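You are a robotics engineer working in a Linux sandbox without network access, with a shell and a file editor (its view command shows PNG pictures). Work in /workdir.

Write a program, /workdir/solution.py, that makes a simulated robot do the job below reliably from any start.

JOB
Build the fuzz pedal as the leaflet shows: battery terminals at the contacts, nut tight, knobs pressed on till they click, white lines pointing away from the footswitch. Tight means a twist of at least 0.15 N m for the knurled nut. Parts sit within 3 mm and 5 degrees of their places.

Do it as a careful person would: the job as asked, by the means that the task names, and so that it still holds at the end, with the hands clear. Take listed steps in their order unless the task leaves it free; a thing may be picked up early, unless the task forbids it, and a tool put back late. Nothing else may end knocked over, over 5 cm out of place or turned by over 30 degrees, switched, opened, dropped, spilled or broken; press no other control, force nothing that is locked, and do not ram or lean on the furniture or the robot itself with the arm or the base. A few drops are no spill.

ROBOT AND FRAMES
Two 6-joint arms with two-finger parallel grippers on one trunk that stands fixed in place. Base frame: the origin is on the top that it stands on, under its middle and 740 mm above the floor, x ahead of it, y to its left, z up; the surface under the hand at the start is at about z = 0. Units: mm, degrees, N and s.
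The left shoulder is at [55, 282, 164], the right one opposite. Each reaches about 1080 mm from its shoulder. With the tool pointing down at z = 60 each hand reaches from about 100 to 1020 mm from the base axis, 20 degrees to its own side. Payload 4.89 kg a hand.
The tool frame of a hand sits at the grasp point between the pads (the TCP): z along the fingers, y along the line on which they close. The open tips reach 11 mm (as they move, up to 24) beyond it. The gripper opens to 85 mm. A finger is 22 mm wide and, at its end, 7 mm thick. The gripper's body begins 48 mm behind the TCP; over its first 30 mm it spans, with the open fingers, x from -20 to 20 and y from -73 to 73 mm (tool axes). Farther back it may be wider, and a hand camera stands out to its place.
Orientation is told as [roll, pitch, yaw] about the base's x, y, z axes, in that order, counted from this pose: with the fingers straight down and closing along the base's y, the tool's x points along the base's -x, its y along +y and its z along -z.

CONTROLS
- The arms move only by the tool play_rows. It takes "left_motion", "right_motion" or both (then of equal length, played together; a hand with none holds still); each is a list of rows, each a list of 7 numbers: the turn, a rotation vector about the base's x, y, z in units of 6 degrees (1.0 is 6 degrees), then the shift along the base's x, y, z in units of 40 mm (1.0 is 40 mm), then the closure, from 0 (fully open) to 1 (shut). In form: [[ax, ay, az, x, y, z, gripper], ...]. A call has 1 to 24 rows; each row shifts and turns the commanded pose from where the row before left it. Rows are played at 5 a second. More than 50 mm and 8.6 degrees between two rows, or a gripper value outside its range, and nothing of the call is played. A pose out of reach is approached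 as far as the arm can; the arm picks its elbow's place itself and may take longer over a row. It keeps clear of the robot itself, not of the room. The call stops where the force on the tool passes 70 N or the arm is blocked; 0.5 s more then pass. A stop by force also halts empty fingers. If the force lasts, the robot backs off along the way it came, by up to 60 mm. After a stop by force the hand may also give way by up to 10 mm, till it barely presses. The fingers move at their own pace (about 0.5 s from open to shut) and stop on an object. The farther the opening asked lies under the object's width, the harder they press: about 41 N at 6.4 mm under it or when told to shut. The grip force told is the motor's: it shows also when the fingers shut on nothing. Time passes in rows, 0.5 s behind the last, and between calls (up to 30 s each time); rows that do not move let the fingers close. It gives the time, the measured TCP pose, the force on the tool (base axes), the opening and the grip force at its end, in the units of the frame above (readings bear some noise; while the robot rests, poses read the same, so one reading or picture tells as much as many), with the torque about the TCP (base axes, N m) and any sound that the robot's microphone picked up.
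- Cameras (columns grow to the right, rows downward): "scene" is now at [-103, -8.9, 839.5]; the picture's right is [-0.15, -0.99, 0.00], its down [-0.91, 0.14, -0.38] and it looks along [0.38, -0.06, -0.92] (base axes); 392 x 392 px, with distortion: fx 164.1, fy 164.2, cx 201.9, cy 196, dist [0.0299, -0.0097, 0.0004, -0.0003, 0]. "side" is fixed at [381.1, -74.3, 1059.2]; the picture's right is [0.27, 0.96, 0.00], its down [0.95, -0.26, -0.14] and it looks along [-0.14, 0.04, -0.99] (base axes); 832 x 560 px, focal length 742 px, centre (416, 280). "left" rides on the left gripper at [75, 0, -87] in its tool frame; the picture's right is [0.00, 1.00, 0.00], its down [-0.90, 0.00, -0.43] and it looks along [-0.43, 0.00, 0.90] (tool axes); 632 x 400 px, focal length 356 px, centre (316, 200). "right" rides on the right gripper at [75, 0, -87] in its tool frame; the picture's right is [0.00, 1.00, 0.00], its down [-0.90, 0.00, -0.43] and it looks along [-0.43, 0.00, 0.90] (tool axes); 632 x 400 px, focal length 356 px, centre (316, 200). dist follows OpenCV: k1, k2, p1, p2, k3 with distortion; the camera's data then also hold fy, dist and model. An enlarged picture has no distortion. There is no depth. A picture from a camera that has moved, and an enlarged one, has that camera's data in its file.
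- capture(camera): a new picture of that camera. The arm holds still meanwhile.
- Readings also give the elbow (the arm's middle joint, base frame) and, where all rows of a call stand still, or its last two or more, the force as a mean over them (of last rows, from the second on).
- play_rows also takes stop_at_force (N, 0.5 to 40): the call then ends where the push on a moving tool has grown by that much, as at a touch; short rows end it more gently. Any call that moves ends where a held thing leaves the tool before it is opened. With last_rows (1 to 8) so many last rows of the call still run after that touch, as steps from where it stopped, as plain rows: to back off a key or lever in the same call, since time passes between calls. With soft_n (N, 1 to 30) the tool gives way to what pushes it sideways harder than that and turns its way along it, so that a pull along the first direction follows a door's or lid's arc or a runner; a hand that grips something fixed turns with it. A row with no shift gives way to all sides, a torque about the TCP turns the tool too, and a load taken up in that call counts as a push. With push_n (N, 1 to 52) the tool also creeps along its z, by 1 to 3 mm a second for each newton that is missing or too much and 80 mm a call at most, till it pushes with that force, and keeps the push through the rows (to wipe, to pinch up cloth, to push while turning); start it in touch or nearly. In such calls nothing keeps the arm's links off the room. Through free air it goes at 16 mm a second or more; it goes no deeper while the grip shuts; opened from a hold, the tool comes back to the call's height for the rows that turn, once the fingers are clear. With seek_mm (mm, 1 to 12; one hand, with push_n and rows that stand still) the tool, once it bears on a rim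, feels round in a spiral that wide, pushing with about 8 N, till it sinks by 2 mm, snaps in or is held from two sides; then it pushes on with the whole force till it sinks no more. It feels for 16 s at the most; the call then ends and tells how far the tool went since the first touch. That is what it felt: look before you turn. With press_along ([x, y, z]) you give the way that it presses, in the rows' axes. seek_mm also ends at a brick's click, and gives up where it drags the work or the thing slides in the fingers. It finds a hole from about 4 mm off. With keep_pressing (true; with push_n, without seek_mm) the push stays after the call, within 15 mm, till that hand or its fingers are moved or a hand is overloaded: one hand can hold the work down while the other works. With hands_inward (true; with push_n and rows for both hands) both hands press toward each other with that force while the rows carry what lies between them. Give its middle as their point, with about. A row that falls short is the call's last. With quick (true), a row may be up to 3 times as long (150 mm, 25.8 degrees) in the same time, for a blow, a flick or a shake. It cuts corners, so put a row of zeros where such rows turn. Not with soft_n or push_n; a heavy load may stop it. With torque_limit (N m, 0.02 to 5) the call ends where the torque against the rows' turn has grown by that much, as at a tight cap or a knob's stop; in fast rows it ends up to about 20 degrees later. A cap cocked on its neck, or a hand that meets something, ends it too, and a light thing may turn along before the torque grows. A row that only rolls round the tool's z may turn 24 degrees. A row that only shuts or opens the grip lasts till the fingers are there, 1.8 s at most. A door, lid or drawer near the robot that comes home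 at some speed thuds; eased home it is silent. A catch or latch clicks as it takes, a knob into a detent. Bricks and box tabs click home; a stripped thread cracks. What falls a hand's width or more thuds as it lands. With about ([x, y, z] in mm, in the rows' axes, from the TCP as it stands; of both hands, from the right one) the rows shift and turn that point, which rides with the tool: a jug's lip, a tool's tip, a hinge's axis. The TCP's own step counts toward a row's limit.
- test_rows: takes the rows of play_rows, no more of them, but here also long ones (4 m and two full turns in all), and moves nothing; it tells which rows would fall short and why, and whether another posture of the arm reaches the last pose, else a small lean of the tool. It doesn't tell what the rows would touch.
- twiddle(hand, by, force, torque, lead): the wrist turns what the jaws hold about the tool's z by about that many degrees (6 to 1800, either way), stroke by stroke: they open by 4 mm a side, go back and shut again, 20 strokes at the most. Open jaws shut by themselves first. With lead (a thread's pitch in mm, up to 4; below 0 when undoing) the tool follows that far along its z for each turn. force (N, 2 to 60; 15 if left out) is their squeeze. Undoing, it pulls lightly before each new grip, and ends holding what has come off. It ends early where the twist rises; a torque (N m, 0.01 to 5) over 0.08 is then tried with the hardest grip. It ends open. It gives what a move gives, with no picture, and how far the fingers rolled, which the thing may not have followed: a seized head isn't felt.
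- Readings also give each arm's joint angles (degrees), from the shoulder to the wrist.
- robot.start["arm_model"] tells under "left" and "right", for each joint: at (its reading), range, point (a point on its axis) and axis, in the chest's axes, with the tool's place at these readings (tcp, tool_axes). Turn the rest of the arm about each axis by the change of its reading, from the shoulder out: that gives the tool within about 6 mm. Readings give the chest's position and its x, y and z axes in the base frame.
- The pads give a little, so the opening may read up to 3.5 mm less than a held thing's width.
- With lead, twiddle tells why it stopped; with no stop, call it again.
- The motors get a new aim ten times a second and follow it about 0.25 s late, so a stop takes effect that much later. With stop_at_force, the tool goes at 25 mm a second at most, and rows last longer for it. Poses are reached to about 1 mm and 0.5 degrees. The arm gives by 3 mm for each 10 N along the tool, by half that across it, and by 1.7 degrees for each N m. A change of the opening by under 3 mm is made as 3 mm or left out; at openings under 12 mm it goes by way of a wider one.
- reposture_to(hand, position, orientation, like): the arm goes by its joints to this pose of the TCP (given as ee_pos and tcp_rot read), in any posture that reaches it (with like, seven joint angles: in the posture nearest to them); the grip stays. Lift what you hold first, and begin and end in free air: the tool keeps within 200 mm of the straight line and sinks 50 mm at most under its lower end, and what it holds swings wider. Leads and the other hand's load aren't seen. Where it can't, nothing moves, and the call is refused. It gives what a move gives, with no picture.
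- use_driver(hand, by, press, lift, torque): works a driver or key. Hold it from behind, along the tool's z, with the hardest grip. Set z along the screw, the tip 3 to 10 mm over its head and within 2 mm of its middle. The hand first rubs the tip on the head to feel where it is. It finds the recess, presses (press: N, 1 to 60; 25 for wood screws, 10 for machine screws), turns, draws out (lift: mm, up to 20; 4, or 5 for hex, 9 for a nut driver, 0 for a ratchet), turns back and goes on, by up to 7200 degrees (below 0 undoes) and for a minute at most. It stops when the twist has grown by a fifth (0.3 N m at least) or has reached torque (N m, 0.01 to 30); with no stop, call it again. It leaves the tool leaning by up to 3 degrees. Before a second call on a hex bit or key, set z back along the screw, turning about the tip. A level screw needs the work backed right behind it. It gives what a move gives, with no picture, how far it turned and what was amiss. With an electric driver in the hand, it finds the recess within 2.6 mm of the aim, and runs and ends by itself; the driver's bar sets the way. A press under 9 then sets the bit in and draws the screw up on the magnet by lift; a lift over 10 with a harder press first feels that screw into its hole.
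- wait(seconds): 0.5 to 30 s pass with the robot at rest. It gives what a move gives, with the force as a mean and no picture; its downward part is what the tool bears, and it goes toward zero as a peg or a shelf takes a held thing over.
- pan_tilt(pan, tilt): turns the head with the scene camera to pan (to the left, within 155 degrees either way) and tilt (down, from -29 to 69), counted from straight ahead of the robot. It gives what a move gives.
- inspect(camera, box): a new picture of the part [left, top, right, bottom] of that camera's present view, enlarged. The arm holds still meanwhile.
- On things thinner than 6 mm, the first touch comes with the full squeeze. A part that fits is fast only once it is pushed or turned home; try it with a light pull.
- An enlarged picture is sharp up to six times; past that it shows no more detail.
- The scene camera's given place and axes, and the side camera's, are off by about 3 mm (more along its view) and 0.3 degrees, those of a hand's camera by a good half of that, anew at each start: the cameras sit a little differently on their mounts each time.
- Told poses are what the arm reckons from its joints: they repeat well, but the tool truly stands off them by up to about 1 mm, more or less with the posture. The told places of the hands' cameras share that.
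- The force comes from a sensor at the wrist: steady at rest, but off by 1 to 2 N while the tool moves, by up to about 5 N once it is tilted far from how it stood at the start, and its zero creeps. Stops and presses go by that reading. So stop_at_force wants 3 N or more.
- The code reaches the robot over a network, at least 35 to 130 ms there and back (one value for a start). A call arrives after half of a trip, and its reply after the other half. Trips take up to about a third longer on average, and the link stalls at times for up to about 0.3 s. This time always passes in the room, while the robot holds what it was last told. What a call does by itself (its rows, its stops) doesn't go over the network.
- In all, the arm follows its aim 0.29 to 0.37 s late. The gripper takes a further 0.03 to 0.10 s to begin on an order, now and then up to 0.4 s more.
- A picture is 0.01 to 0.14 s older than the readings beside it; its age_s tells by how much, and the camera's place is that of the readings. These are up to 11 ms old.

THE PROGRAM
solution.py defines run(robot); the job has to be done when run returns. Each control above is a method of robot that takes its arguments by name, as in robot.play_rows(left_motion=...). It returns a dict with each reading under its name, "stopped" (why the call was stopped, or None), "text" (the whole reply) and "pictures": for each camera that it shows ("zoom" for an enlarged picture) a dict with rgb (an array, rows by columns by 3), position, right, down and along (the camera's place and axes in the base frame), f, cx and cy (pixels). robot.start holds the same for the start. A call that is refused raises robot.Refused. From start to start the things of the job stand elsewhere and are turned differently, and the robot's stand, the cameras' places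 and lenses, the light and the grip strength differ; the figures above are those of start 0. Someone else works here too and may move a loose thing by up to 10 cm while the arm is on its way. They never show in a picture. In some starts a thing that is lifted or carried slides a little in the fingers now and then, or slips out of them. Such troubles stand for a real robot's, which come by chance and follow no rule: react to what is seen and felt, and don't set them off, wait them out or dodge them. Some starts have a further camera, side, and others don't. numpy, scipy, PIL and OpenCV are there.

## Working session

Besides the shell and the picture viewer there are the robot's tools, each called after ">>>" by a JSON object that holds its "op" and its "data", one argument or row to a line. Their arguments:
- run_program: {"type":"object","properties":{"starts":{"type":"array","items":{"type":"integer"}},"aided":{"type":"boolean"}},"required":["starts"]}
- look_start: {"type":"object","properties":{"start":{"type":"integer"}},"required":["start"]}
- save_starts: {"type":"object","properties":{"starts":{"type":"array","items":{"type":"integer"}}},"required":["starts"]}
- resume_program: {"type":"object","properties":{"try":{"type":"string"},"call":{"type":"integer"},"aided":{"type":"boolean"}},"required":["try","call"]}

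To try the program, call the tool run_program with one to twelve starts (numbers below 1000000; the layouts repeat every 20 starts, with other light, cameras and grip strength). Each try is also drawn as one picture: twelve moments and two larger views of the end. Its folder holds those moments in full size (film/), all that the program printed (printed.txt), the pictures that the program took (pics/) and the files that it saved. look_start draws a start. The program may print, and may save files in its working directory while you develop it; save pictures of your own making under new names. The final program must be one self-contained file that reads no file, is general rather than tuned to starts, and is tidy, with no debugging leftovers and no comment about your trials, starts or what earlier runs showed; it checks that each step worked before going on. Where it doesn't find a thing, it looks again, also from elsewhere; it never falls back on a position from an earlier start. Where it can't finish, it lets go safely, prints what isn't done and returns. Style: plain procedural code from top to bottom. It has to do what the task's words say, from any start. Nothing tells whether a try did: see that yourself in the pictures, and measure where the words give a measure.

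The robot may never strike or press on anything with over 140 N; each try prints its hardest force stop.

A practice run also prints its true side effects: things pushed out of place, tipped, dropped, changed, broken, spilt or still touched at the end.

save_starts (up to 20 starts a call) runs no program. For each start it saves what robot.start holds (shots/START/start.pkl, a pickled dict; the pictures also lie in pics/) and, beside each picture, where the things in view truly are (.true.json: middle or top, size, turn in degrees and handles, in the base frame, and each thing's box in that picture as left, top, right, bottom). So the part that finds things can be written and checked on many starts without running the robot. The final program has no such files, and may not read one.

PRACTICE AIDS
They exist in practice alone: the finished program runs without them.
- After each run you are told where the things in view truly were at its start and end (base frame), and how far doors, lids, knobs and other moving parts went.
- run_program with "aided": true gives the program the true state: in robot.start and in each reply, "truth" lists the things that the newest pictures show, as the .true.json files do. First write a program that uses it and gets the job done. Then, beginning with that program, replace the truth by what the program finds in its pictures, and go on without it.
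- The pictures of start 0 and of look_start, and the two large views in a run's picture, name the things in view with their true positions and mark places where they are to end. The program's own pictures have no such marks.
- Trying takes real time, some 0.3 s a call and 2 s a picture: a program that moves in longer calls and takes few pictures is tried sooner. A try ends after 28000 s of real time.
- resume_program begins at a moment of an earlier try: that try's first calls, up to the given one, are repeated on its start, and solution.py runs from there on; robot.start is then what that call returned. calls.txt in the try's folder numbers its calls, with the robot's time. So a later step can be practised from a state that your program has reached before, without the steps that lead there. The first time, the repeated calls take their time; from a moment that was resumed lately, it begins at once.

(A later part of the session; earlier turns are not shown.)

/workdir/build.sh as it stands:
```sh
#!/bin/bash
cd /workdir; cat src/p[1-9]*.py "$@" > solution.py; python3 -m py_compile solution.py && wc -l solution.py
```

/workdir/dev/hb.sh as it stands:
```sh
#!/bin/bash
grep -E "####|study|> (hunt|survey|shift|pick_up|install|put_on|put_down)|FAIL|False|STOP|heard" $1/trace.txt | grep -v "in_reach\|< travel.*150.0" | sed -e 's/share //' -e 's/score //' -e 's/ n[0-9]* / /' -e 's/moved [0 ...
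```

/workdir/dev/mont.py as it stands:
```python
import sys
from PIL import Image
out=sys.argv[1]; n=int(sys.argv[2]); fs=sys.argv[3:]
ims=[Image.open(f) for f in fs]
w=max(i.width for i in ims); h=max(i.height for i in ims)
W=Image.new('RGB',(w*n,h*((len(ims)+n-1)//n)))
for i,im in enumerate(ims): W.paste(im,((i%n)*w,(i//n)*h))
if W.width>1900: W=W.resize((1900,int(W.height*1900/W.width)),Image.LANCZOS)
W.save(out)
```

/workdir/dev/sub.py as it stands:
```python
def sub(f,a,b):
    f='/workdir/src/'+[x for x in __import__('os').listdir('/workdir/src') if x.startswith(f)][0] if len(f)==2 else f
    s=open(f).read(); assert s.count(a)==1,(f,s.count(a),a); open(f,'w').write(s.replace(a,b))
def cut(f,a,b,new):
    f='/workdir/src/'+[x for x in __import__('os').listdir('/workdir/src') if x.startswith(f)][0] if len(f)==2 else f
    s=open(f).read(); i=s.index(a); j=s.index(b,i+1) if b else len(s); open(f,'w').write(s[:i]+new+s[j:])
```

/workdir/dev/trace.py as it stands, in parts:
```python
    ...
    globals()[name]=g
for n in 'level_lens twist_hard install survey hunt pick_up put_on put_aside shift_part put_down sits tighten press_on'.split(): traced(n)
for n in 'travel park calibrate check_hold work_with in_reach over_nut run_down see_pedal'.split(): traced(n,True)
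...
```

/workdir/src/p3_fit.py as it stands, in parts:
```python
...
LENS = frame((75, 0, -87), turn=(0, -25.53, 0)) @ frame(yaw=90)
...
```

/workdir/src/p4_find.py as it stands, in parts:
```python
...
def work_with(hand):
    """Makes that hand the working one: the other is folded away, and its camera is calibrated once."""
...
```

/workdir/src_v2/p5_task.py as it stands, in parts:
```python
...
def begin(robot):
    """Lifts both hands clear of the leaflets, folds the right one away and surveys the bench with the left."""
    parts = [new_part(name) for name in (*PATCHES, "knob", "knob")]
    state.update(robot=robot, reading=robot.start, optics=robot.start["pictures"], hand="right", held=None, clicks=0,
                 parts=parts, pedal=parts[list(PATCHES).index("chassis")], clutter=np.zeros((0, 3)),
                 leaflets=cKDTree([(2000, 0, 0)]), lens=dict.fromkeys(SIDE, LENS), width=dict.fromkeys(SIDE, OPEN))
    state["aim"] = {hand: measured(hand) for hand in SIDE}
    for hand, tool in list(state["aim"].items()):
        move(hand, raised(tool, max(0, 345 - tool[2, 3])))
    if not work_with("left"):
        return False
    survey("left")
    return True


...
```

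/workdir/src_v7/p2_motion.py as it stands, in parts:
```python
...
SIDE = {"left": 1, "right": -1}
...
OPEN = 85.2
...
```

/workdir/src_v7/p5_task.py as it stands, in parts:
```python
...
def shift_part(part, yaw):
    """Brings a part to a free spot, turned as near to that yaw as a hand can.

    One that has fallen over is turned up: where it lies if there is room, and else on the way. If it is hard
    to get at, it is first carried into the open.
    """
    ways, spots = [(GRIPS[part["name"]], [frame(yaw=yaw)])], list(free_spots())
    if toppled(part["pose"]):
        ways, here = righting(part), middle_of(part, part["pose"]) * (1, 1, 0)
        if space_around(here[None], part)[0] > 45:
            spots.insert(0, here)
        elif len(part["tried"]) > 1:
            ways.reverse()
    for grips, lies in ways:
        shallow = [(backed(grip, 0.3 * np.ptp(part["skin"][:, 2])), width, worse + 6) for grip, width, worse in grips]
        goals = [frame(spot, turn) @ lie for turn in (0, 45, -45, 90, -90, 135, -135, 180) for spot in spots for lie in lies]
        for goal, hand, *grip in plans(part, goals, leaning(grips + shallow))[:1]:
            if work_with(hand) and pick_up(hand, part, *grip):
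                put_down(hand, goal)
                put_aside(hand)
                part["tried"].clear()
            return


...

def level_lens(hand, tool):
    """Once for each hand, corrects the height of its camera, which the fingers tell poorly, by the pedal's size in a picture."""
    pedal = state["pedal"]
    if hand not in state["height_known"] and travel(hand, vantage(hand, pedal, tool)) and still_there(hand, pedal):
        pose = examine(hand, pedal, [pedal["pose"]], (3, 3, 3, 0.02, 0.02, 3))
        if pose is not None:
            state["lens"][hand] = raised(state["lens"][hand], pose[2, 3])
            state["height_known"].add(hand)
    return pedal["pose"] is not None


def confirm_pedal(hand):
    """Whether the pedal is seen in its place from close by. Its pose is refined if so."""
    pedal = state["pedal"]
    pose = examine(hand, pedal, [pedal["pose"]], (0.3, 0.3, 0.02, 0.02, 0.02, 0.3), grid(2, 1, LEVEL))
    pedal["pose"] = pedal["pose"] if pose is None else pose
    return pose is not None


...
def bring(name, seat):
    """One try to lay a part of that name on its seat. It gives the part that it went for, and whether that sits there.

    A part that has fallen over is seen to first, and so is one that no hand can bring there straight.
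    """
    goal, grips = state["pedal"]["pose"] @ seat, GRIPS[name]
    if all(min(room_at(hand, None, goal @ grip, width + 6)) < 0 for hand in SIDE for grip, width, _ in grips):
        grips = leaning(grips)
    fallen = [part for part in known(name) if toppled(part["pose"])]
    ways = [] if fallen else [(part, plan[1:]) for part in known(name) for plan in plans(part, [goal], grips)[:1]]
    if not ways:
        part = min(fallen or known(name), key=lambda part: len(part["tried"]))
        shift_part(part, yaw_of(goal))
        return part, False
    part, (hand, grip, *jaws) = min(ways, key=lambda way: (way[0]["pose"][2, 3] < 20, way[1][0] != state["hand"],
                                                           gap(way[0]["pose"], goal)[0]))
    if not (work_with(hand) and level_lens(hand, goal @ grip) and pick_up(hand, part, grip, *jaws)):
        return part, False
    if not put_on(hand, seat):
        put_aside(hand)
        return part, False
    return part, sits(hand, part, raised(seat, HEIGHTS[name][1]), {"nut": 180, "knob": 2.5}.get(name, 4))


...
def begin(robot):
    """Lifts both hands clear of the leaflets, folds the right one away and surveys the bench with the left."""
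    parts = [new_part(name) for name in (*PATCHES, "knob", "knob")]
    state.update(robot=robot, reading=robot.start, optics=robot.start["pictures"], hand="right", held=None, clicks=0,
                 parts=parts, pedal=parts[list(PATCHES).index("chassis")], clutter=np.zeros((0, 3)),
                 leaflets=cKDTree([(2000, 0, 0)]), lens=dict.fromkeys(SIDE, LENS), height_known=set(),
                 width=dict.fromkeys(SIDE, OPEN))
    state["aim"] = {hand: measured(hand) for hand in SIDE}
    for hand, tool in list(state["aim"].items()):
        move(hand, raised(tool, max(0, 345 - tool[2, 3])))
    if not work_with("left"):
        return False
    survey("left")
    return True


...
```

```bash
cd /workdir && python3 - <<'E'
exec(open('dev/sub.py').read())
cut('p5','def level_lens(hand, tool):','def confirm_pedal','')
sub('p5','work_with(hand) and level_lens(hand, goal @ grip) and pick_up','work_with(hand) and pick_up')
sub('p5','''lens=dict.fromkeys(SIDE, LENS), height_known=set(),
                 width=dict.fromkeys(SIDE, OPEN))''','''lens=dict.fromkeys(SIDE, LENS), width=dict.fromkeys(SIDE, OPEN))''')
sub('dev/trace.py',"'level_lens twist_hard","'twist_hard")
E
./build.sh dev/trace.py; dev/hb.sh runs/047_start108 | awk '$1>=330' | cut -c1-140 | head -44; grep "passed its limit" runs/047_start108/trace.txt | cut -c1-120
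```

```text
1697 solution.py
332 > install knob (0.0 8.0 41.3|0.0 t0.0) t=448
332 > pick_up left knob (0.0 0.0 30.2|-150.0 t0.0) 17 37 t=448
343 > put_on left (0.0 8.0 41.3|0.0 t0.0) t=460
353 . l 14 stop=4 (251.2 -84.9 72.5|-93.4 t0.1) F [0.2, -0.6, 0.4] Tz 0.03 w 16.9 29.7 STOP row 13 (left hand): the force on the tool c
365 . l 10 push=24 pres=[0, 0, -1] (252.1 -85.4 81.5|-92.9 t0.2) F [-0.8, 4.4, 24.8] Tz 0.02 w 0.0 19.8 heard: snap
372 > install knob (-15.0 38.0 41.3|0.0 t0.0) t=485
372 > pick_up left knob (0.0 0.0 30.2|165.0 t0.0) 17 37 t=485
383 > put_on left (-15.0 38.0 41.3|0.0 t0.0) t=498
385 . l 17 (168.7 -101.5 116.7|-67.4 t0.4) F [-0.3, -0.2, -0.6] Tz 0.01 w 0.0 24.3 STOP row 9 (left hand): the held thing left the tool
385 < travel left (257.8 -89.6 135.0|-138.4 t0.1) = False
385 < see_pedal left (217.7 -81.2 71.7|-138.4 t0.1) = False
385 < put_on = False
387 > hunt knob [6] t=503
425 study knob [174. 21. 18.] 0.40 (171.0 33.9 17.1|-106.9 t159.1) v102 v107 cpu 9 err [117.9 55. 0.4] -72.9 tt90
439 study knob [81. 9. 78.] 0.34 (67.9 17.1 102.8|4.5 t132.4) v108 v111 cpu 16 err [21. 41.4 88.2] 38.5 tt90
458 study knob [201. 63. 78.] 0.27 (202.3 50.3 62.0|-90.0 t122.0) v112 v117 cpu 12 err [-48.7 141.3 7.6] -147.0 tt0
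477 study knob [ 312. -120. 24.] 0.29 (311.2 -116.2 38.4|139.4 t158.1) v118 v123 cpu 6 err [ 62.7 -34.1 -19.2] 82.4 tt0
496 study knob [240. 30. 84.] 0.13 (229.0 20.9 69.2|171.2 t125.5) v124 v129 cpu 12 err [-15.3 104.3 14.4] 114.2 tt0
511 . r 9 (581.0 -367.1 151.6|91.2 t4.5) F [-0.8, -0.1, 0.5] Tz 0.01 w 78.8 0.0 STOP row 3 (right hand): the force on the tool passed i
511 #### missing knob [([251.0, -84.0, 50.0], 57.0, 0), ([53.0, -24.0, 9.0], -34.0, 90), ([252.0, -198.0, 8.0], 23.0, 0)]
515 > pick_up left knob (0.0 0.0 30.2|-75.0 t0.0) 17 37 t=706
523 exam knob 0.23 0.13 (259.5 -195.5 -0.0|-79.4 t0.0) FAIL v131 err [90.5 3.5 0.2] -100.4 tt0
524 < pick_up = False
524 > survey left t=719
546 > hunt knob [6] t=732
584 study knob [174. 30. 6.] 0.41 (179.5 30.6 8.4|2.5 t90.0) v148 v153 cpu 7 err [118.2 54.2 -0.6] 36.5 tt90
598 study knob [81. 12. 72.] 0.31 (75.9 16.6 99.2|-159.3 t143.0) v154 v157 cpu 16 err [18.2 39.1 83.6] -125.3 tt90
617 study knob [ 312. -126. 18.] 0.18 (305.8 -115.0 30.5|145.6 t113.3) v158 v163 cpu 6 err [ 61.4 -34.7 -22.7] 88.6 tt0
636 study knob [240. 30. 84.] 0.12 (233.6 25.7 67.9|123.5 t124.4) v164 v169 cpu 12 err [-13.7 104. 13.3] 66.5 tt0
651 . r 8 (579.4 -368.6 153.2|96.6 t3.9) F [-0.8, 0.0, 0.0] Tz 0.02 w 79.2 0.0 STOP row 4 (right hand): the force on the tool passed it
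651 #### missing knob [([251.0, -84.0, 50.0], 57.0, 0), ([53.0, -24.0, 9.0], -34.0, 90), ([169.0, -199.0, 8.0], 21.0, 0)]
655 > pick_up left knob (0.0 0.0 30.2|180.0 t0.0) 17 37 t=909
666 > put_on left (-15.0 38.0 41.3|0.0 t0.0) t=923
676 . l 15 stop=4 (217.2 -80.8 72.4|-122.9 t0.1) F [0.1, 0.7, 0.7] Tz 0.03 w 16.9 30.1 STOP row 14 (left hand): the force on the tool c
688 . l 10 push=24 pres=[0, 0, -1] (217.9 -81.0 81.4|-122.8 t0.3) F [-3.6, 6.0, 23.4] Tz 0.06 w 0.0 20.1 heard: snap
695 > install knob (15.0 38.0 41.3|0.0 t0.0) t=950
695 > hunt knob [6] t=950
733 study knob [177. 30. 6.] 0.41 (163.1 30.2 8.4|0.9 t90.0) v187 v192 cpu 7 err [-46.6 110.3 -41.6] -56.1 tt0
747 study knob [81. 12. 78.] 0.35 (67.8 18.4 102.5|7.3 t133.5) v193 v196 cpu 17 err [20.8 42.9 87.8] 41.3 tt90
766 study knob [ 231. -108. 6.] 0.22 (230.6 -91.4 11.5|57.8 t105.3) v197 v202 cpu 4 err [ 8. -17.9 -40.7] 0.8 tt0
785 study knob [240. 30. 84.] 0.13 (228.9 20.8 69.3|175.0 t124.6) v203 v208 cpu 13 err [ 17.6 100.5 14.6] 118.0 tt0
794 study knob [54. 33. 84.] 0.41 (55.0 27.4 74.6|-14.6 t68.6) v209 v211 cpu 12 err [-5.4 53.4 68.6] 19.4 tt90
813 study knob [201. 63. 84.] 0.18 (195.4 52.2 66.0|93.4 t103.5) v212 v217 cpu 12 err [-22.9 140.2 14.1] 36.4 tt0
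813 #### missing knob [([252.0, -84.0, 50.0], 57.0, 0), ([53.0, -24.0, 9.0], -34.0, 90), ([218.0, -80.0, 50.0], 57.0, 0)]
511   . r 9 (581.0 -367.1 151.6|91.2 t4.5) F [-0.8, -0.1, 0.5] Tz 0.01 w 78.8 0.0 STOP row 3 (right hand): the force on 
651   . r 8 (579.4 -368.6 153.2|96.6 t3.9) F [-0.8, 0.0, 0.0] Tz 0.02 w 79.2 0.0 STOP row 4 (right hand): the force on t
```

```bash
cd /workdir && awk '$1>=496 && $1<=511' runs/047_start108/trace.txt | cut -c1-150; grep whole runs/047_start108/trace.txt | awk '$1>=387 && $1<=410'; python3 dev/mont.py /tmp/m.png 3 runs/047_start108/v09[6-9].jpg runs/047_start108/v10[01].jpg
```

```text
496   study knob [240.  30.  84.] 0.13 (229.0 20.9 69.2|171.2 t125.5) v124 v129 cpu 12 err [-15.3 104.3  14.4] 114.2 tt0
504   < travel right (631.3 -287.0 150.0|-150.0 t0.0) = False
504   < travel right (588.0 -262.0 150.0|-90.0 t0.0) = False
504   < travel right (544.7 -287.0 150.0|-30.0 t0.0) = False
509   < travel right (588.0 -362.0 150.0|90.0 t0.0) = False
511   . r 9 (581.0 -367.1 151.6|91.2 t4.5) F [-0.8, -0.1, 0.5] Tz 0.01 w 78.8 0.0 STOP row 3 (right hand): the force on the tool passed its limit at 7
511   < travel right (631.3 -337.0 150.0|150.0 t0.0) = False
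511   #### missing knob [([251.0, -84.0, 50.0], 57.0, 0), ([53.0, -24.0, 9.0], -34.0, 90), ([252.0, -198.0, 8.0], 23.0, 0)]
391   whole v096
394   whole v097
397   whole v098
400   whole v099
403   whole v100
406   whole v101
```

View /tmp/m.png

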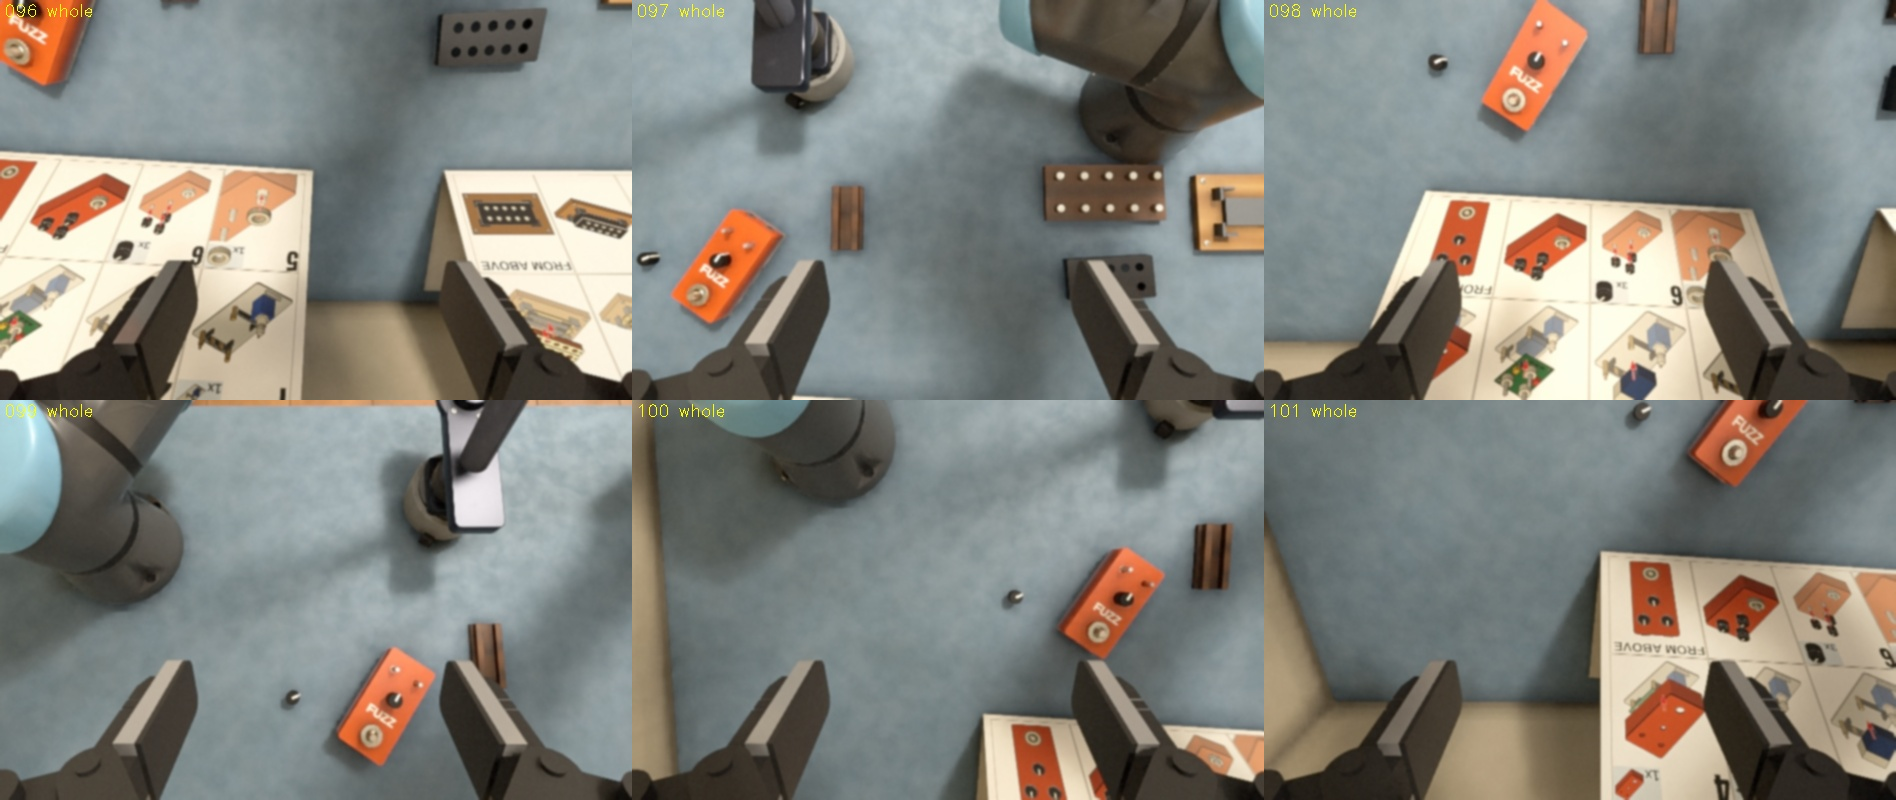

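```bash
cd /workdir; ls; wc -l src/*.py; cat src/p1_geom.py src/p2_motion.py
```

```text
__pycache__
build.sh
dev
pics
runs
shots
solution.py
src
src_v1
src_v2
src_v3
src_v4
src_v5
src_v6
src_v7
start0
  141 src/p1_geom.py
  279 src/p2_motion.py
  234 src/p3_fit.py
  420 src/p4_find.py
  535 src/p5_task.py
 1609 total
"""Build the fuzz pedal: battery, circuit board, shell, knurled nut and three knobs.

The parts are found with the hand cameras, first by colour and then by fitting their outlines.
Lengths are in mm, angles in degrees, forces in N, and poses are 4 x 4 matrices. The pedal's own
frame has its origin under the middle of the chassis, y away from the footswitch and z up.
"""
from itertools import product

import cv2
import numpy as np
from numpy.linalg import inv, norm
from scipy.spatial import cKDTree
from scipy.spatial.distance import cdist
from scipy.spatial.transform import Rotation


# ---------------------------------------------------------------------------------------------
# Poses and solids
# ---------------------------------------------------------------------------------------------

RED, GREEN, BLUE, NAVY, GOLD, PALE, DARK = np.array([
    (0.8, -0.45, -0.4), (-0.4, 0.8, -0.45), (-0.7, -0.5, 0.5), (0.9, -2.6, 1.7), (0.7, 0.0, -0.7), (0.8, 0.55, 0.2), (-0.65, -0.65, -0.4)])


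def frame(pos=(0, 0, 0), yaw=0.0, turn=None):
    """A pose from a position and either a yaw or a rotation vector."""
    pose = np.eye(4)
    pose[:3, :3] = Rotation.from_rotvec([0, 0, yaw] if turn is None else turn, degrees=True).as_matrix()
    pose[:3, 3] = pos
    return pose


def apply(pose, points):
    return np.asarray(points, float) @ pose[:3, :3].T + pose[:3, 3]


def turn_of(pose):
    return Rotation.from_matrix(pose[:3, :3]).as_rotvec(degrees=True)


def yaw_of(pose):
    return np.degrees(np.arctan2(pose[1, 0] - pose[0, 1], pose[0, 0] + pose[1, 1]))


def tilt_of(pose):
    return np.degrees(np.arccos(np.clip(pose[2, 2], -1, 1)))


def gap(a, b):
    """The distance and the angle between two poses."""
    return norm(a[:3, 3] - b[:3, 3]), norm(turn_of(inv(a) @ b))


def raised(pose, height):
    return frame((0, 0, height)) @ pose


def wrap(angle):
    return (angle + 180) % 360 - 180


def block(x, y, hx, hy, z0, z1, tint=PALE, corner=0.0, bevel=0.0, weight=1.0, hole=False, lid=False, foot=True):
    """An upright prism over a rounded rectangle, or a hole of that shape.

    tint is the way in which its colour stands out, and its outline counts with that weight in a
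    fit. With lid, the whole rim of its near end shows in a picture; without foot, that of its far end does not.
    """
    corner = max(corner, bevel)
    count = int(corner * 1.6) + 2
    arc = (np.arange(count) + 0.5) / count * np.pi / 2
    spokes = np.c_[np.cos(arc), np.sin(arc)]
    rim, normals = [], []
    for quarter, (a, b) in enumerate([(hx, hy), (hy, hx)] * 2):
        turn = frame(yaw=90 * quarter)[:2, :2].T
        n = int(min(2 * (b - corner) / 0.9, 40))
        side = np.c_[np.full(n, a - bevel), ((np.arange(n) + 0.5) / max(n, 1) * 2 - 1) * (b - corner)]
        rim += [side @ turn, ([a - corner, b - corner] + (corner - bevel) * spokes) @ turn]
        normals += [np.tile([1.0, 0.0], (n, 1)) @ turn, spokes @ turn]
    normals = np.vstack(normals)
    return dict(mid=np.array([x, y, (z0 + z1) / 2]), half=np.array([hx, hy, (z1 - z0) / 2]), tint=tint, corner=corner,
                bevel=bevel, weight=weight, hole=hole, lid=lid, foot=foot, rim=np.vstack(rim) + [x, y],
                normals=-normals if hole else normals, used=(np.abs(normals).max(1) > 0.9999) | (corner >= 1.5))


def rod(x, y, radius, z0, z1, tint=PALE, **looks):
    return block(x, y, radius, radius, z0, z1, tint, corner=radius, **looks)


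def shifted(solids, by):
    return [dict(s, mid=s["mid"] + by, rim=s["rim"] + by[:2]) for s in solids]


def skin(solids):
    """Points over the sides of the solids, to keep clear of."""
    points = []
    for s in solids:
        if not s["hole"]:
            rim = (s["rim"] + s["bevel"] * s["normals"])[::2]
            for z in s["mid"][2] + s["half"][2] * np.linspace(1, -1, int(s["half"][2] / 4) + 2):
                points.append(np.c_[rim, np.full(len(rim), z)])
    return np.vstack(points)


# ---------------------------------------------------------------------------------------------
# The parts
# ---------------------------------------------------------------------------------------------

SWITCH_Y = -38.0
POTS = [(0, -13), (-15, 17), (15, 17)]
SMALL = ("nut", "knob")

SHAPES = {
    "chassis": [block(0, 0, 29, 60, 3, 5.6, corner=4, lid=True, foot=False),
                block(0, SWITCH_Y, 10, 10, 5.6, 34, BLUE, bevel=0.8, foot=False),
                rod(0, SWITCH_Y, 8.5, 34, 36.1, weight=0),
                rod(0, SWITCH_Y, 6, 36.1, 46, foot=False),
                rod(0, SWITCH_Y, 4.85, 46, 56.2, foot=False),
                rod(0, SWITCH_Y, 4, 56.2, 58, weight=0),
                block(0, -6.9, 14, 1.2, 5.6, 14.7, DARK),
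                block(0, 48.9, 14, 1.2, 5.6, 14.7, DARK, weight=0.3),
                *[block(x, y, 1.2, 6.8, 5.6, 14.7, DARK) for x in (-15.2, 15.2) for y in (-1.3, 43.3)],
                *[rod(x, y, 2.86, 5.6, 24.6, GOLD, foot=False) for x in (-20, 20) for y in (-7, 49)],
                *[rod(x, y, 1.6, 24.6, 29.9, GOLD, foot=False) for x, y in ((-20, -7), (20, 49))]],
    "battery": [block(0, -7.27, 13.25, 16.97, 0, 17.2, NAVY, bevel=1),
                block(0, 16.97, 13.25, 7.27, 0, 17.2, bevel=1),
                *[block(x, 25.5, 3.6, 1.25, 5, 12, weight=0) for x in (-6.4, 6.4)]],
    "board": [block(0, 0, 25, 33, 0, 1.6, GREEN, corner=2, lid=True, foot=False),
              *[rod(x, y, 2, 0, 1.6, -GREEN, hole=True, lid=True, foot=False) for x, y in ((-20, -28), (20, 28))],
              *[rod(x, y, 8, 1.6, 10.6, lid=True, foot=False) for x, y in POTS],
              *[rod(x, y, 3, 10.6, 27.6, foot=False) for x, y in POTS],
              *[rod(x, y, 2.4, 27.6, 29.2, weight=0) for x, y in POTS],
              *[block(x, y, 3.5, 4.5, 1.6, 6.6, tint, bevel=0.6)
                for x, y, tint in ((-17, -4, RED), (17, -4, GOLD), (17, -18, DARK))]],
    "shell": [block(0, 0, 29, 60, 0, 33, RED, corner=4, bevel=0.3, foot=False),
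              rod(0, SWITCH_Y, 6.5, 30.5, 33, -RED, hole=True),
              *[rod(x, y + 21, 3.8, 30.5, 33, -RED, hole=True) for x, y in POTS]],
    "nut": [rod(0, 0, 11.6, 0, 9.2, lid=True, foot=False),
            rod(0, 0, 6.7, 0, 9.2, DARK, hole=True, lid=True, foot=False)],
    "knob": [rod(0, 0, 8.38, 0, 16.3, DARK, bevel=1),
             block(0, 3.8, 1.05, 3.8, 16.4, 16.7, lid=True, foot=False, weight=3)],
}


# ---------------------------------------------------------------------------------------------
# The robot's body and the room to keep clear of
# ---------------------------------------------------------------------------------------------

SIDE = {"left": 1, "right": -1}
OTHER = {"left": "right", "right": "left"}
DOWN = np.diag([-1.0, 1.0, -1.0, 1.0])
UP = np.array([0.0, 0.0, 1.0])
OPEN = 85.2
RIGHT_WALL = -540

state = {}


def tool_pose(pos, yaw=0.0, pitch=0.0):
    return frame(pos, yaw) @ frame(turn=(0, pitch, 0)) @ DOWN


def tip_reach(width):
    """How far the fingertips reach beyond the TCP at this opening."""
    return np.interp(width, [0, 17, 34, 51, 68, 85], [23.6, 24.2, 23.0, 20.5, 16.6, 10.7])


def chain(a, b, radius, count):
    """Balls (x, y, z, radius) along a line."""
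    return np.c_[np.linspace(a, b, count), np.full(count, radius)]


POST = np.vstack([chain((0, 0, 5), (0, 0, 45), 48, 3), chain((-5, 0, 100), (-103, 0, 760), 22, 28),
                  chain((-110, -12, 85), (58, -12, 85), 16, 12), chain((-110, 12, 85), (58, 12, 85), 16, 12),
                  chain((-103, -40, 830), (-103, 40, 830), 70, 3)])


def posture(hand, tool):
    """The arm with its elbow up for this tool pose, or None out of reach.

    It gives the heading of the arm, the roll of its last joint, balls over its three stretches, and
    the slack that is left to the limits within which it moves well.
    """
    side, along = SIDE[hand], tool[:3, 2]
    base = np.array([60.0, 420.0 * side, 164.0])
    wrist = tool[:3, 3] - 242 * along
    dx, dy = (wrist - base)[:2]
    if np.hypot(dx, dy) < 150:
        return None
    heading = np.arctan2(dy, dx) + side * np.arcsin(134 / np.hypot(dx, dy))
    ahead = np.array([np.cos(heading), np.sin(heading), 0])
    inward = side * np.array([ahead[1], -ahead[0], 0])
    axis = side * np.cross(inward, along)
    square = norm(axis)
    axis /= square + 1e-9
    bend = wrist - 100 * axis
    out, up = (bend - base) @ ahead, bend[2] - base[2]
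    span = np.hypot(out, up)
    if not 120 < span < 815:
        return None
    lift = np.arctan2(up, out) + np.arccos((425 ** 2 + span ** 2 - 392 ** 2) / (850 * span))
    elbow = base + 425 * (np.cos(lift) * ahead + np.sin(lift) * UP)
    roll = np.degrees(np.arctan2(np.cross(axis, tool[:3, 0]) @ along, -axis @ tool[:3, 0]))
    near = np.vstack([chain(base - 150 * UP, base - 130 * UP, 74, 2), chain(base - 90 * UP, base + 15 * UP, 62, 4),
                      chain(base + 50 * inward, base + 158 * inward, 64, 4),
                      chain(base + 138 * inward, elbow + 138 * inward, 54, 12)])
    middle = np.vstack([chain(elbow + 158 * inward, elbow, 64, 5),
                        chain(elbow + 7 * inward, bend - 127 * inward, 45, 12)])
    far = np.vstack([chain(bend - 145 * inward, bend, 44, 6), chain(bend - 18 * axis, wrist, 44, 5),
                     chain(wrist - 18 * along, wrist + 130 * along, 42, 6)])
    slack = 4 * min(np.hypot(dx, dy) - 165, 100 * (square - 0.3), span - 135, 805 - span, 166 - abs(roll))
    return dict(heading=np.degrees(heading), roll=roll, near=near, middle=middle, far=far, slack=slack)


def hand_balls(width):
    """Balls over the gripper's body with its camera, and over its fingers, in the tool frame."""
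    tip, y = tip_reach(width), width / 2
    body = [[(0, 0, -100, 41), (50, 0, -108, 14)], chain((82, -6, -101), (82, 6, -101), 24, 2)]
    fingers = []
    for s in (-1, 1):
        knuckle = (0, s * (43 + 0.12 * width), -68)
        body += [chain((0, 0, -68), knuckle, 22, 3), chain(knuckle, (0, s * (y + 10), tip - 50), 17, 4)]
        body += [chain((x, s * (y + 24), tip - 50), np.add(knuckle, (x, 8 * s, 0)), 8, 4) for x in (-7, 7)]
        fingers += [chain((-7.8, s * (y + 3.5), tip - z), (7.8, s * (y + 3.5), tip - z), 3.7, 5) for z in (3.7, 9, 16, 26)]
        fingers += [chain((0, s * (y + 7), tip - 18), (0, s * (y + 8), tip - 34), 7, 3)]
    return np.vstack(body), np.vstack(fingers)


def placed(pose, balls):
    return np.c_[apply(pose, balls[:, :3]), balls[:, 3]]


def apart(a, b):
    return (cdist(a[:, :3], b[:, :3]) - a[:, 3:] - b[:, 3]).min()


def whole_arm(hand, tool):
    arm = posture(hand, tool)
    return np.vstack([arm["near"], arm["middle"], arm["far"], placed(tool, np.vstack(hand_balls(OPEN)))])


def room(hand, tools, width=OPEN, load=None, without=None):
    """The least room to spare over these tool poses: for the arm, and from the things on the bench.

    load holds points of a held part in the tool frame; without is a part that does not count.
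    """
    body, fingers = hand_balls(width)
    gripper = np.vstack([body, fingers])
    if load is not None:
        gripper = np.vstack([gripper, np.c_[load, np.zeros(len(load))]])
    other = whole_arm(OTHER[hand], state["aim"][OTHER[hand]] if hand == state["hand"] else parking(OTHER[hand]))
    arm_room, grippers, forearms = np.inf, [], []
    for tool in tools:
        arm = posture(hand, tool)
        if arm is None:
            return -np.inf, -np.inf
        own = placed(tool, gripper)
        every = np.vstack([arm["near"], arm["middle"], arm["far"], own])
        arm_room = min(arm_room, arm["slack"], apart(own, arm["near"]) - 25, apart(arm["far"], arm["near"]) - 30,
                       apart(every, POST) - 12, apart(every, other) - 20,
                       (every[:, 1] - every[:, 3]).min() - RIGHT_WALL, (placed(tool, body) @ [0, 0, 1, -1]).min() - 8,
                       (arm["far"] @ [0, 0, 1, -1]).min() - 40)
        grippers.append(own)
        forearms += [arm["middle"], arm["far"]]
    grippers = np.vstack(grippers)
    front = np.vstack([grippers, *forearms])
    margins = front[:, 3] + np.minimum(front[:, 2] / 4, 10)
    arm_room = min(arm_room, (state["leaflets"].query(front[:, :3], distance_upper_bound=110)[0] - margins).min())
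    low = grippers[grippers[:, 2] < 110]
    if len(low) == 0:
        return arm_room, 50.0
    return arm_room, (cdist(low[:, :3], things(without, low[:, :2])) - low[:, 3:]).min(initial=50.0)


def on_bench():
    """The parts on the bench whose place is known."""
    return [part for part in state["parts"] if part["pose"] is not None]


def things(without=None, around=None):
    """Points over all that is known to lie on the bench, or over as much of it as is near these places."""
    points = np.vstack([state["clutter"], *[apply(p["pose"], p["skin"]) for p in on_bench() if p is not without]])
    if around is not None:
        points = points[cKDTree(around).query(points[:, :2], distance_upper_bound=45)[0] < 45]
    return points


def glide(hand, start, goal, step=38.0):
    """Poses along the straight line to the goal, turning the way round that the last joint allows."""
    ends = [posture(hand, pose) or dict(roll=0, heading=0) for pose in (start, goal)]
    yaws = [yaw_of(pose @ DOWN) for pose in (start, goal)]
    leans = [turn_of(pose @ DOWN @ frame(yaw=-yaw)) for pose, yaw in zip((start, goal), yaws)]
    turn = ends[1]["roll"] + ends[1]["heading"] - ends[0]["roll"] - ends[0]["heading"]
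    turn += wrap(yaws[1] - yaws[0] - turn)
    shift = goal[:3, 3] - start[:3, 3]
    count = int(max(norm(shift) / step, (abs(turn) + norm(leans[1] - leans[0])) / 8)) + 1
    return [frame(start[:3, 3] + s * shift, turn=leans[0] + s * (leans[1] - leans[0])) @ frame(yaw=yaws[0] + s * turn) @ DOWN
            for s in np.arange(1, count + 1) / count]


def routes(hand, start, goal, width, load):
    """Clear ways from start to goal, as lists of corner poses: up, across and down, the simplest first.

    A way may come about as near to things as its ends do, but the arm must have room at the goal.
    """
    at_start, at_goal = (room(hand, [pose], width, load) for pose in (start, goal))
    if at_goal[0] < -3:
        return
    needed = np.min([(0, 6), at_start, at_goal], axis=0) - 2
    hanging = 0 if load is None else max(-(load @ pose[2, :3]).min() for pose in (start, goal))
    for height in (TRAVEL + max(0, hanging - 35), 200, 340):
        first, last = (raised(pose, max(0, height - pose[2, 3])) for pose in (start, goal))
        choices = [[first, last]]
        for x, y in ((290, 0), (330, 260 * SIDE[hand]), (330, -150 * SIDE[hand]), (420, 0), (210, 0)):
            hub_first, hub_last = first.copy(), last.copy()
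            hub_first[:2, 3] = hub_last[:2, 3] = x, y
            choices += [[first, hub_last, last], [first, hub_first, last], [first, hub_first, hub_last, last]]
        for choice in choices:
            corners = [start]
            for pose in choice + [goal]:
                if max(gap(corners[-1], pose)) > 0.01:
                    corners.append(pose)
            if all(np.all(room(hand, glide(hand, a, b, 25), width, load) >= needed) for a, b in zip(corners, corners[1:])):
                yield corners
    if start is not ALOFT and goal is not ALOFT:
        for onward, upward in zip(routes(hand, ALOFT, goal, width, load), routes(hand, start, ALOFT, width, load)):
            yield upward + onward[1:]


# ---------------------------------------------------------------------------------------------
# Moving
# ---------------------------------------------------------------------------------------------

TRAVEL = 105.0
ALOFT = tool_pose((330, -40, 340))


def call(control, **arguments):
    reply = getattr(state["robot"], control)(**arguments)
    if "left_ee_pos" in reply:
        state["reading"] = reply
        state["clicks"] += "snap" in reply["text"]
    return reply


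def reading(hand, name):
    return np.array(state["reading"][f"{hand}_{name}"], float)


def measured(hand):
    turn = Rotation.from_euler("xyz", reading(hand, "tcp_rot"), degrees=True).as_rotvec(degrees=True)
    return frame(reading(hand, "ee_pos"), turn=turn) @ DOWN


def rows_for(hand, poses):
    closure = float(np.clip(1 - state["width"][hand] / OPEN, 0, 1))
    poses = [state["aim"][hand], *poses]
    return [[*map(float, turn_of(b @ inv(a)) / 6), *map(float, (b[:3, 3] - a[:3, 3]) / 40), closure]
            for a, b in zip(poses, poses[1:])]


def play(hand, poses, give=0, **options):
    """Moves the tool through the poses, and tells whether it was not stopped on its way.

    give is how far the tool may be held back by what it touches.
    """
    for i in range(0, len(poses), 24):
        reply = call("play_rows", **{hand + "_motion": rows_for(hand, poses[i:i + 24])}, **options)
        aim, now = poses[i:i + 24][-1], measured(hand)
        short = max(gap(aim, now)) > 2.5 + give
        if reply["stopped"] or short or "push_n" in options:
            aim = now
        elif not give:
            aim = frame(0.7 * aim[:3, 3] + 0.3 * now[:3, 3], turn=0.3 * turn_of(now @ inv(aim))) @ frame(turn=turn_of(aim))
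        state["aim"][hand] = aim
        if reply["stopped"] or (short and "push_n" not in options):
            return False
    return True


def move(hand, goal, step=38.0, **options):
    return play(hand, glide(hand, state["aim"][hand], goal, step), **options)


def set_width(hand, width):
    state["width"][hand] = width
    play(hand, [state["aim"][hand]], give=10)


def in_reach(hand, corners):
    """Whether the robot itself finds nothing in the way of a walk through these poses."""
    poses = [state["aim"][hand]]
    for corner in corners:
        poses += glide(hand, poses[-1], corner, 1000)[::-8][::-1]
    return len(poses) <= 25 and "fall short" not in call("test_rows", **{hand + "_motion": rows_for(hand, poses[1:])})["text"]


def load():
    """Points over the part in the hand, in the tool frame."""
    return apply(state["held"]["in_hand"], state["held"]["skin"][::3]) if state["held"] else None


def travel(hand, goal, then=()):
    """Takes the tool to the goal by a clear route, if the poses in then can be reached from there."""
    for tried, corners in enumerate(routes(hand, state["aim"][hand], goal, max(state["width"][hand], reading(hand, "width")), load())):
        if in_reach(hand, [*corners[1:], *then] or corners):
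            return play(hand, [pose for a, b in zip(corners, corners[1:]) for pose in glide(hand, a, b)])
        if tried == 3:
            break
    return False


def parking(hand):
    return tool_pose((45, 180 * SIDE[hand], 705), -60 * SIDE[hand])


def park(hand):
    """Folds the arm up over its shoulder, which leaves the whole bench to the other one."""
    if gap(state["aim"][hand], parking(hand))[0] > 8:
        travel(hand, parking(hand))
    return gap(state["aim"][hand], parking(hand))[0] <= 8
```

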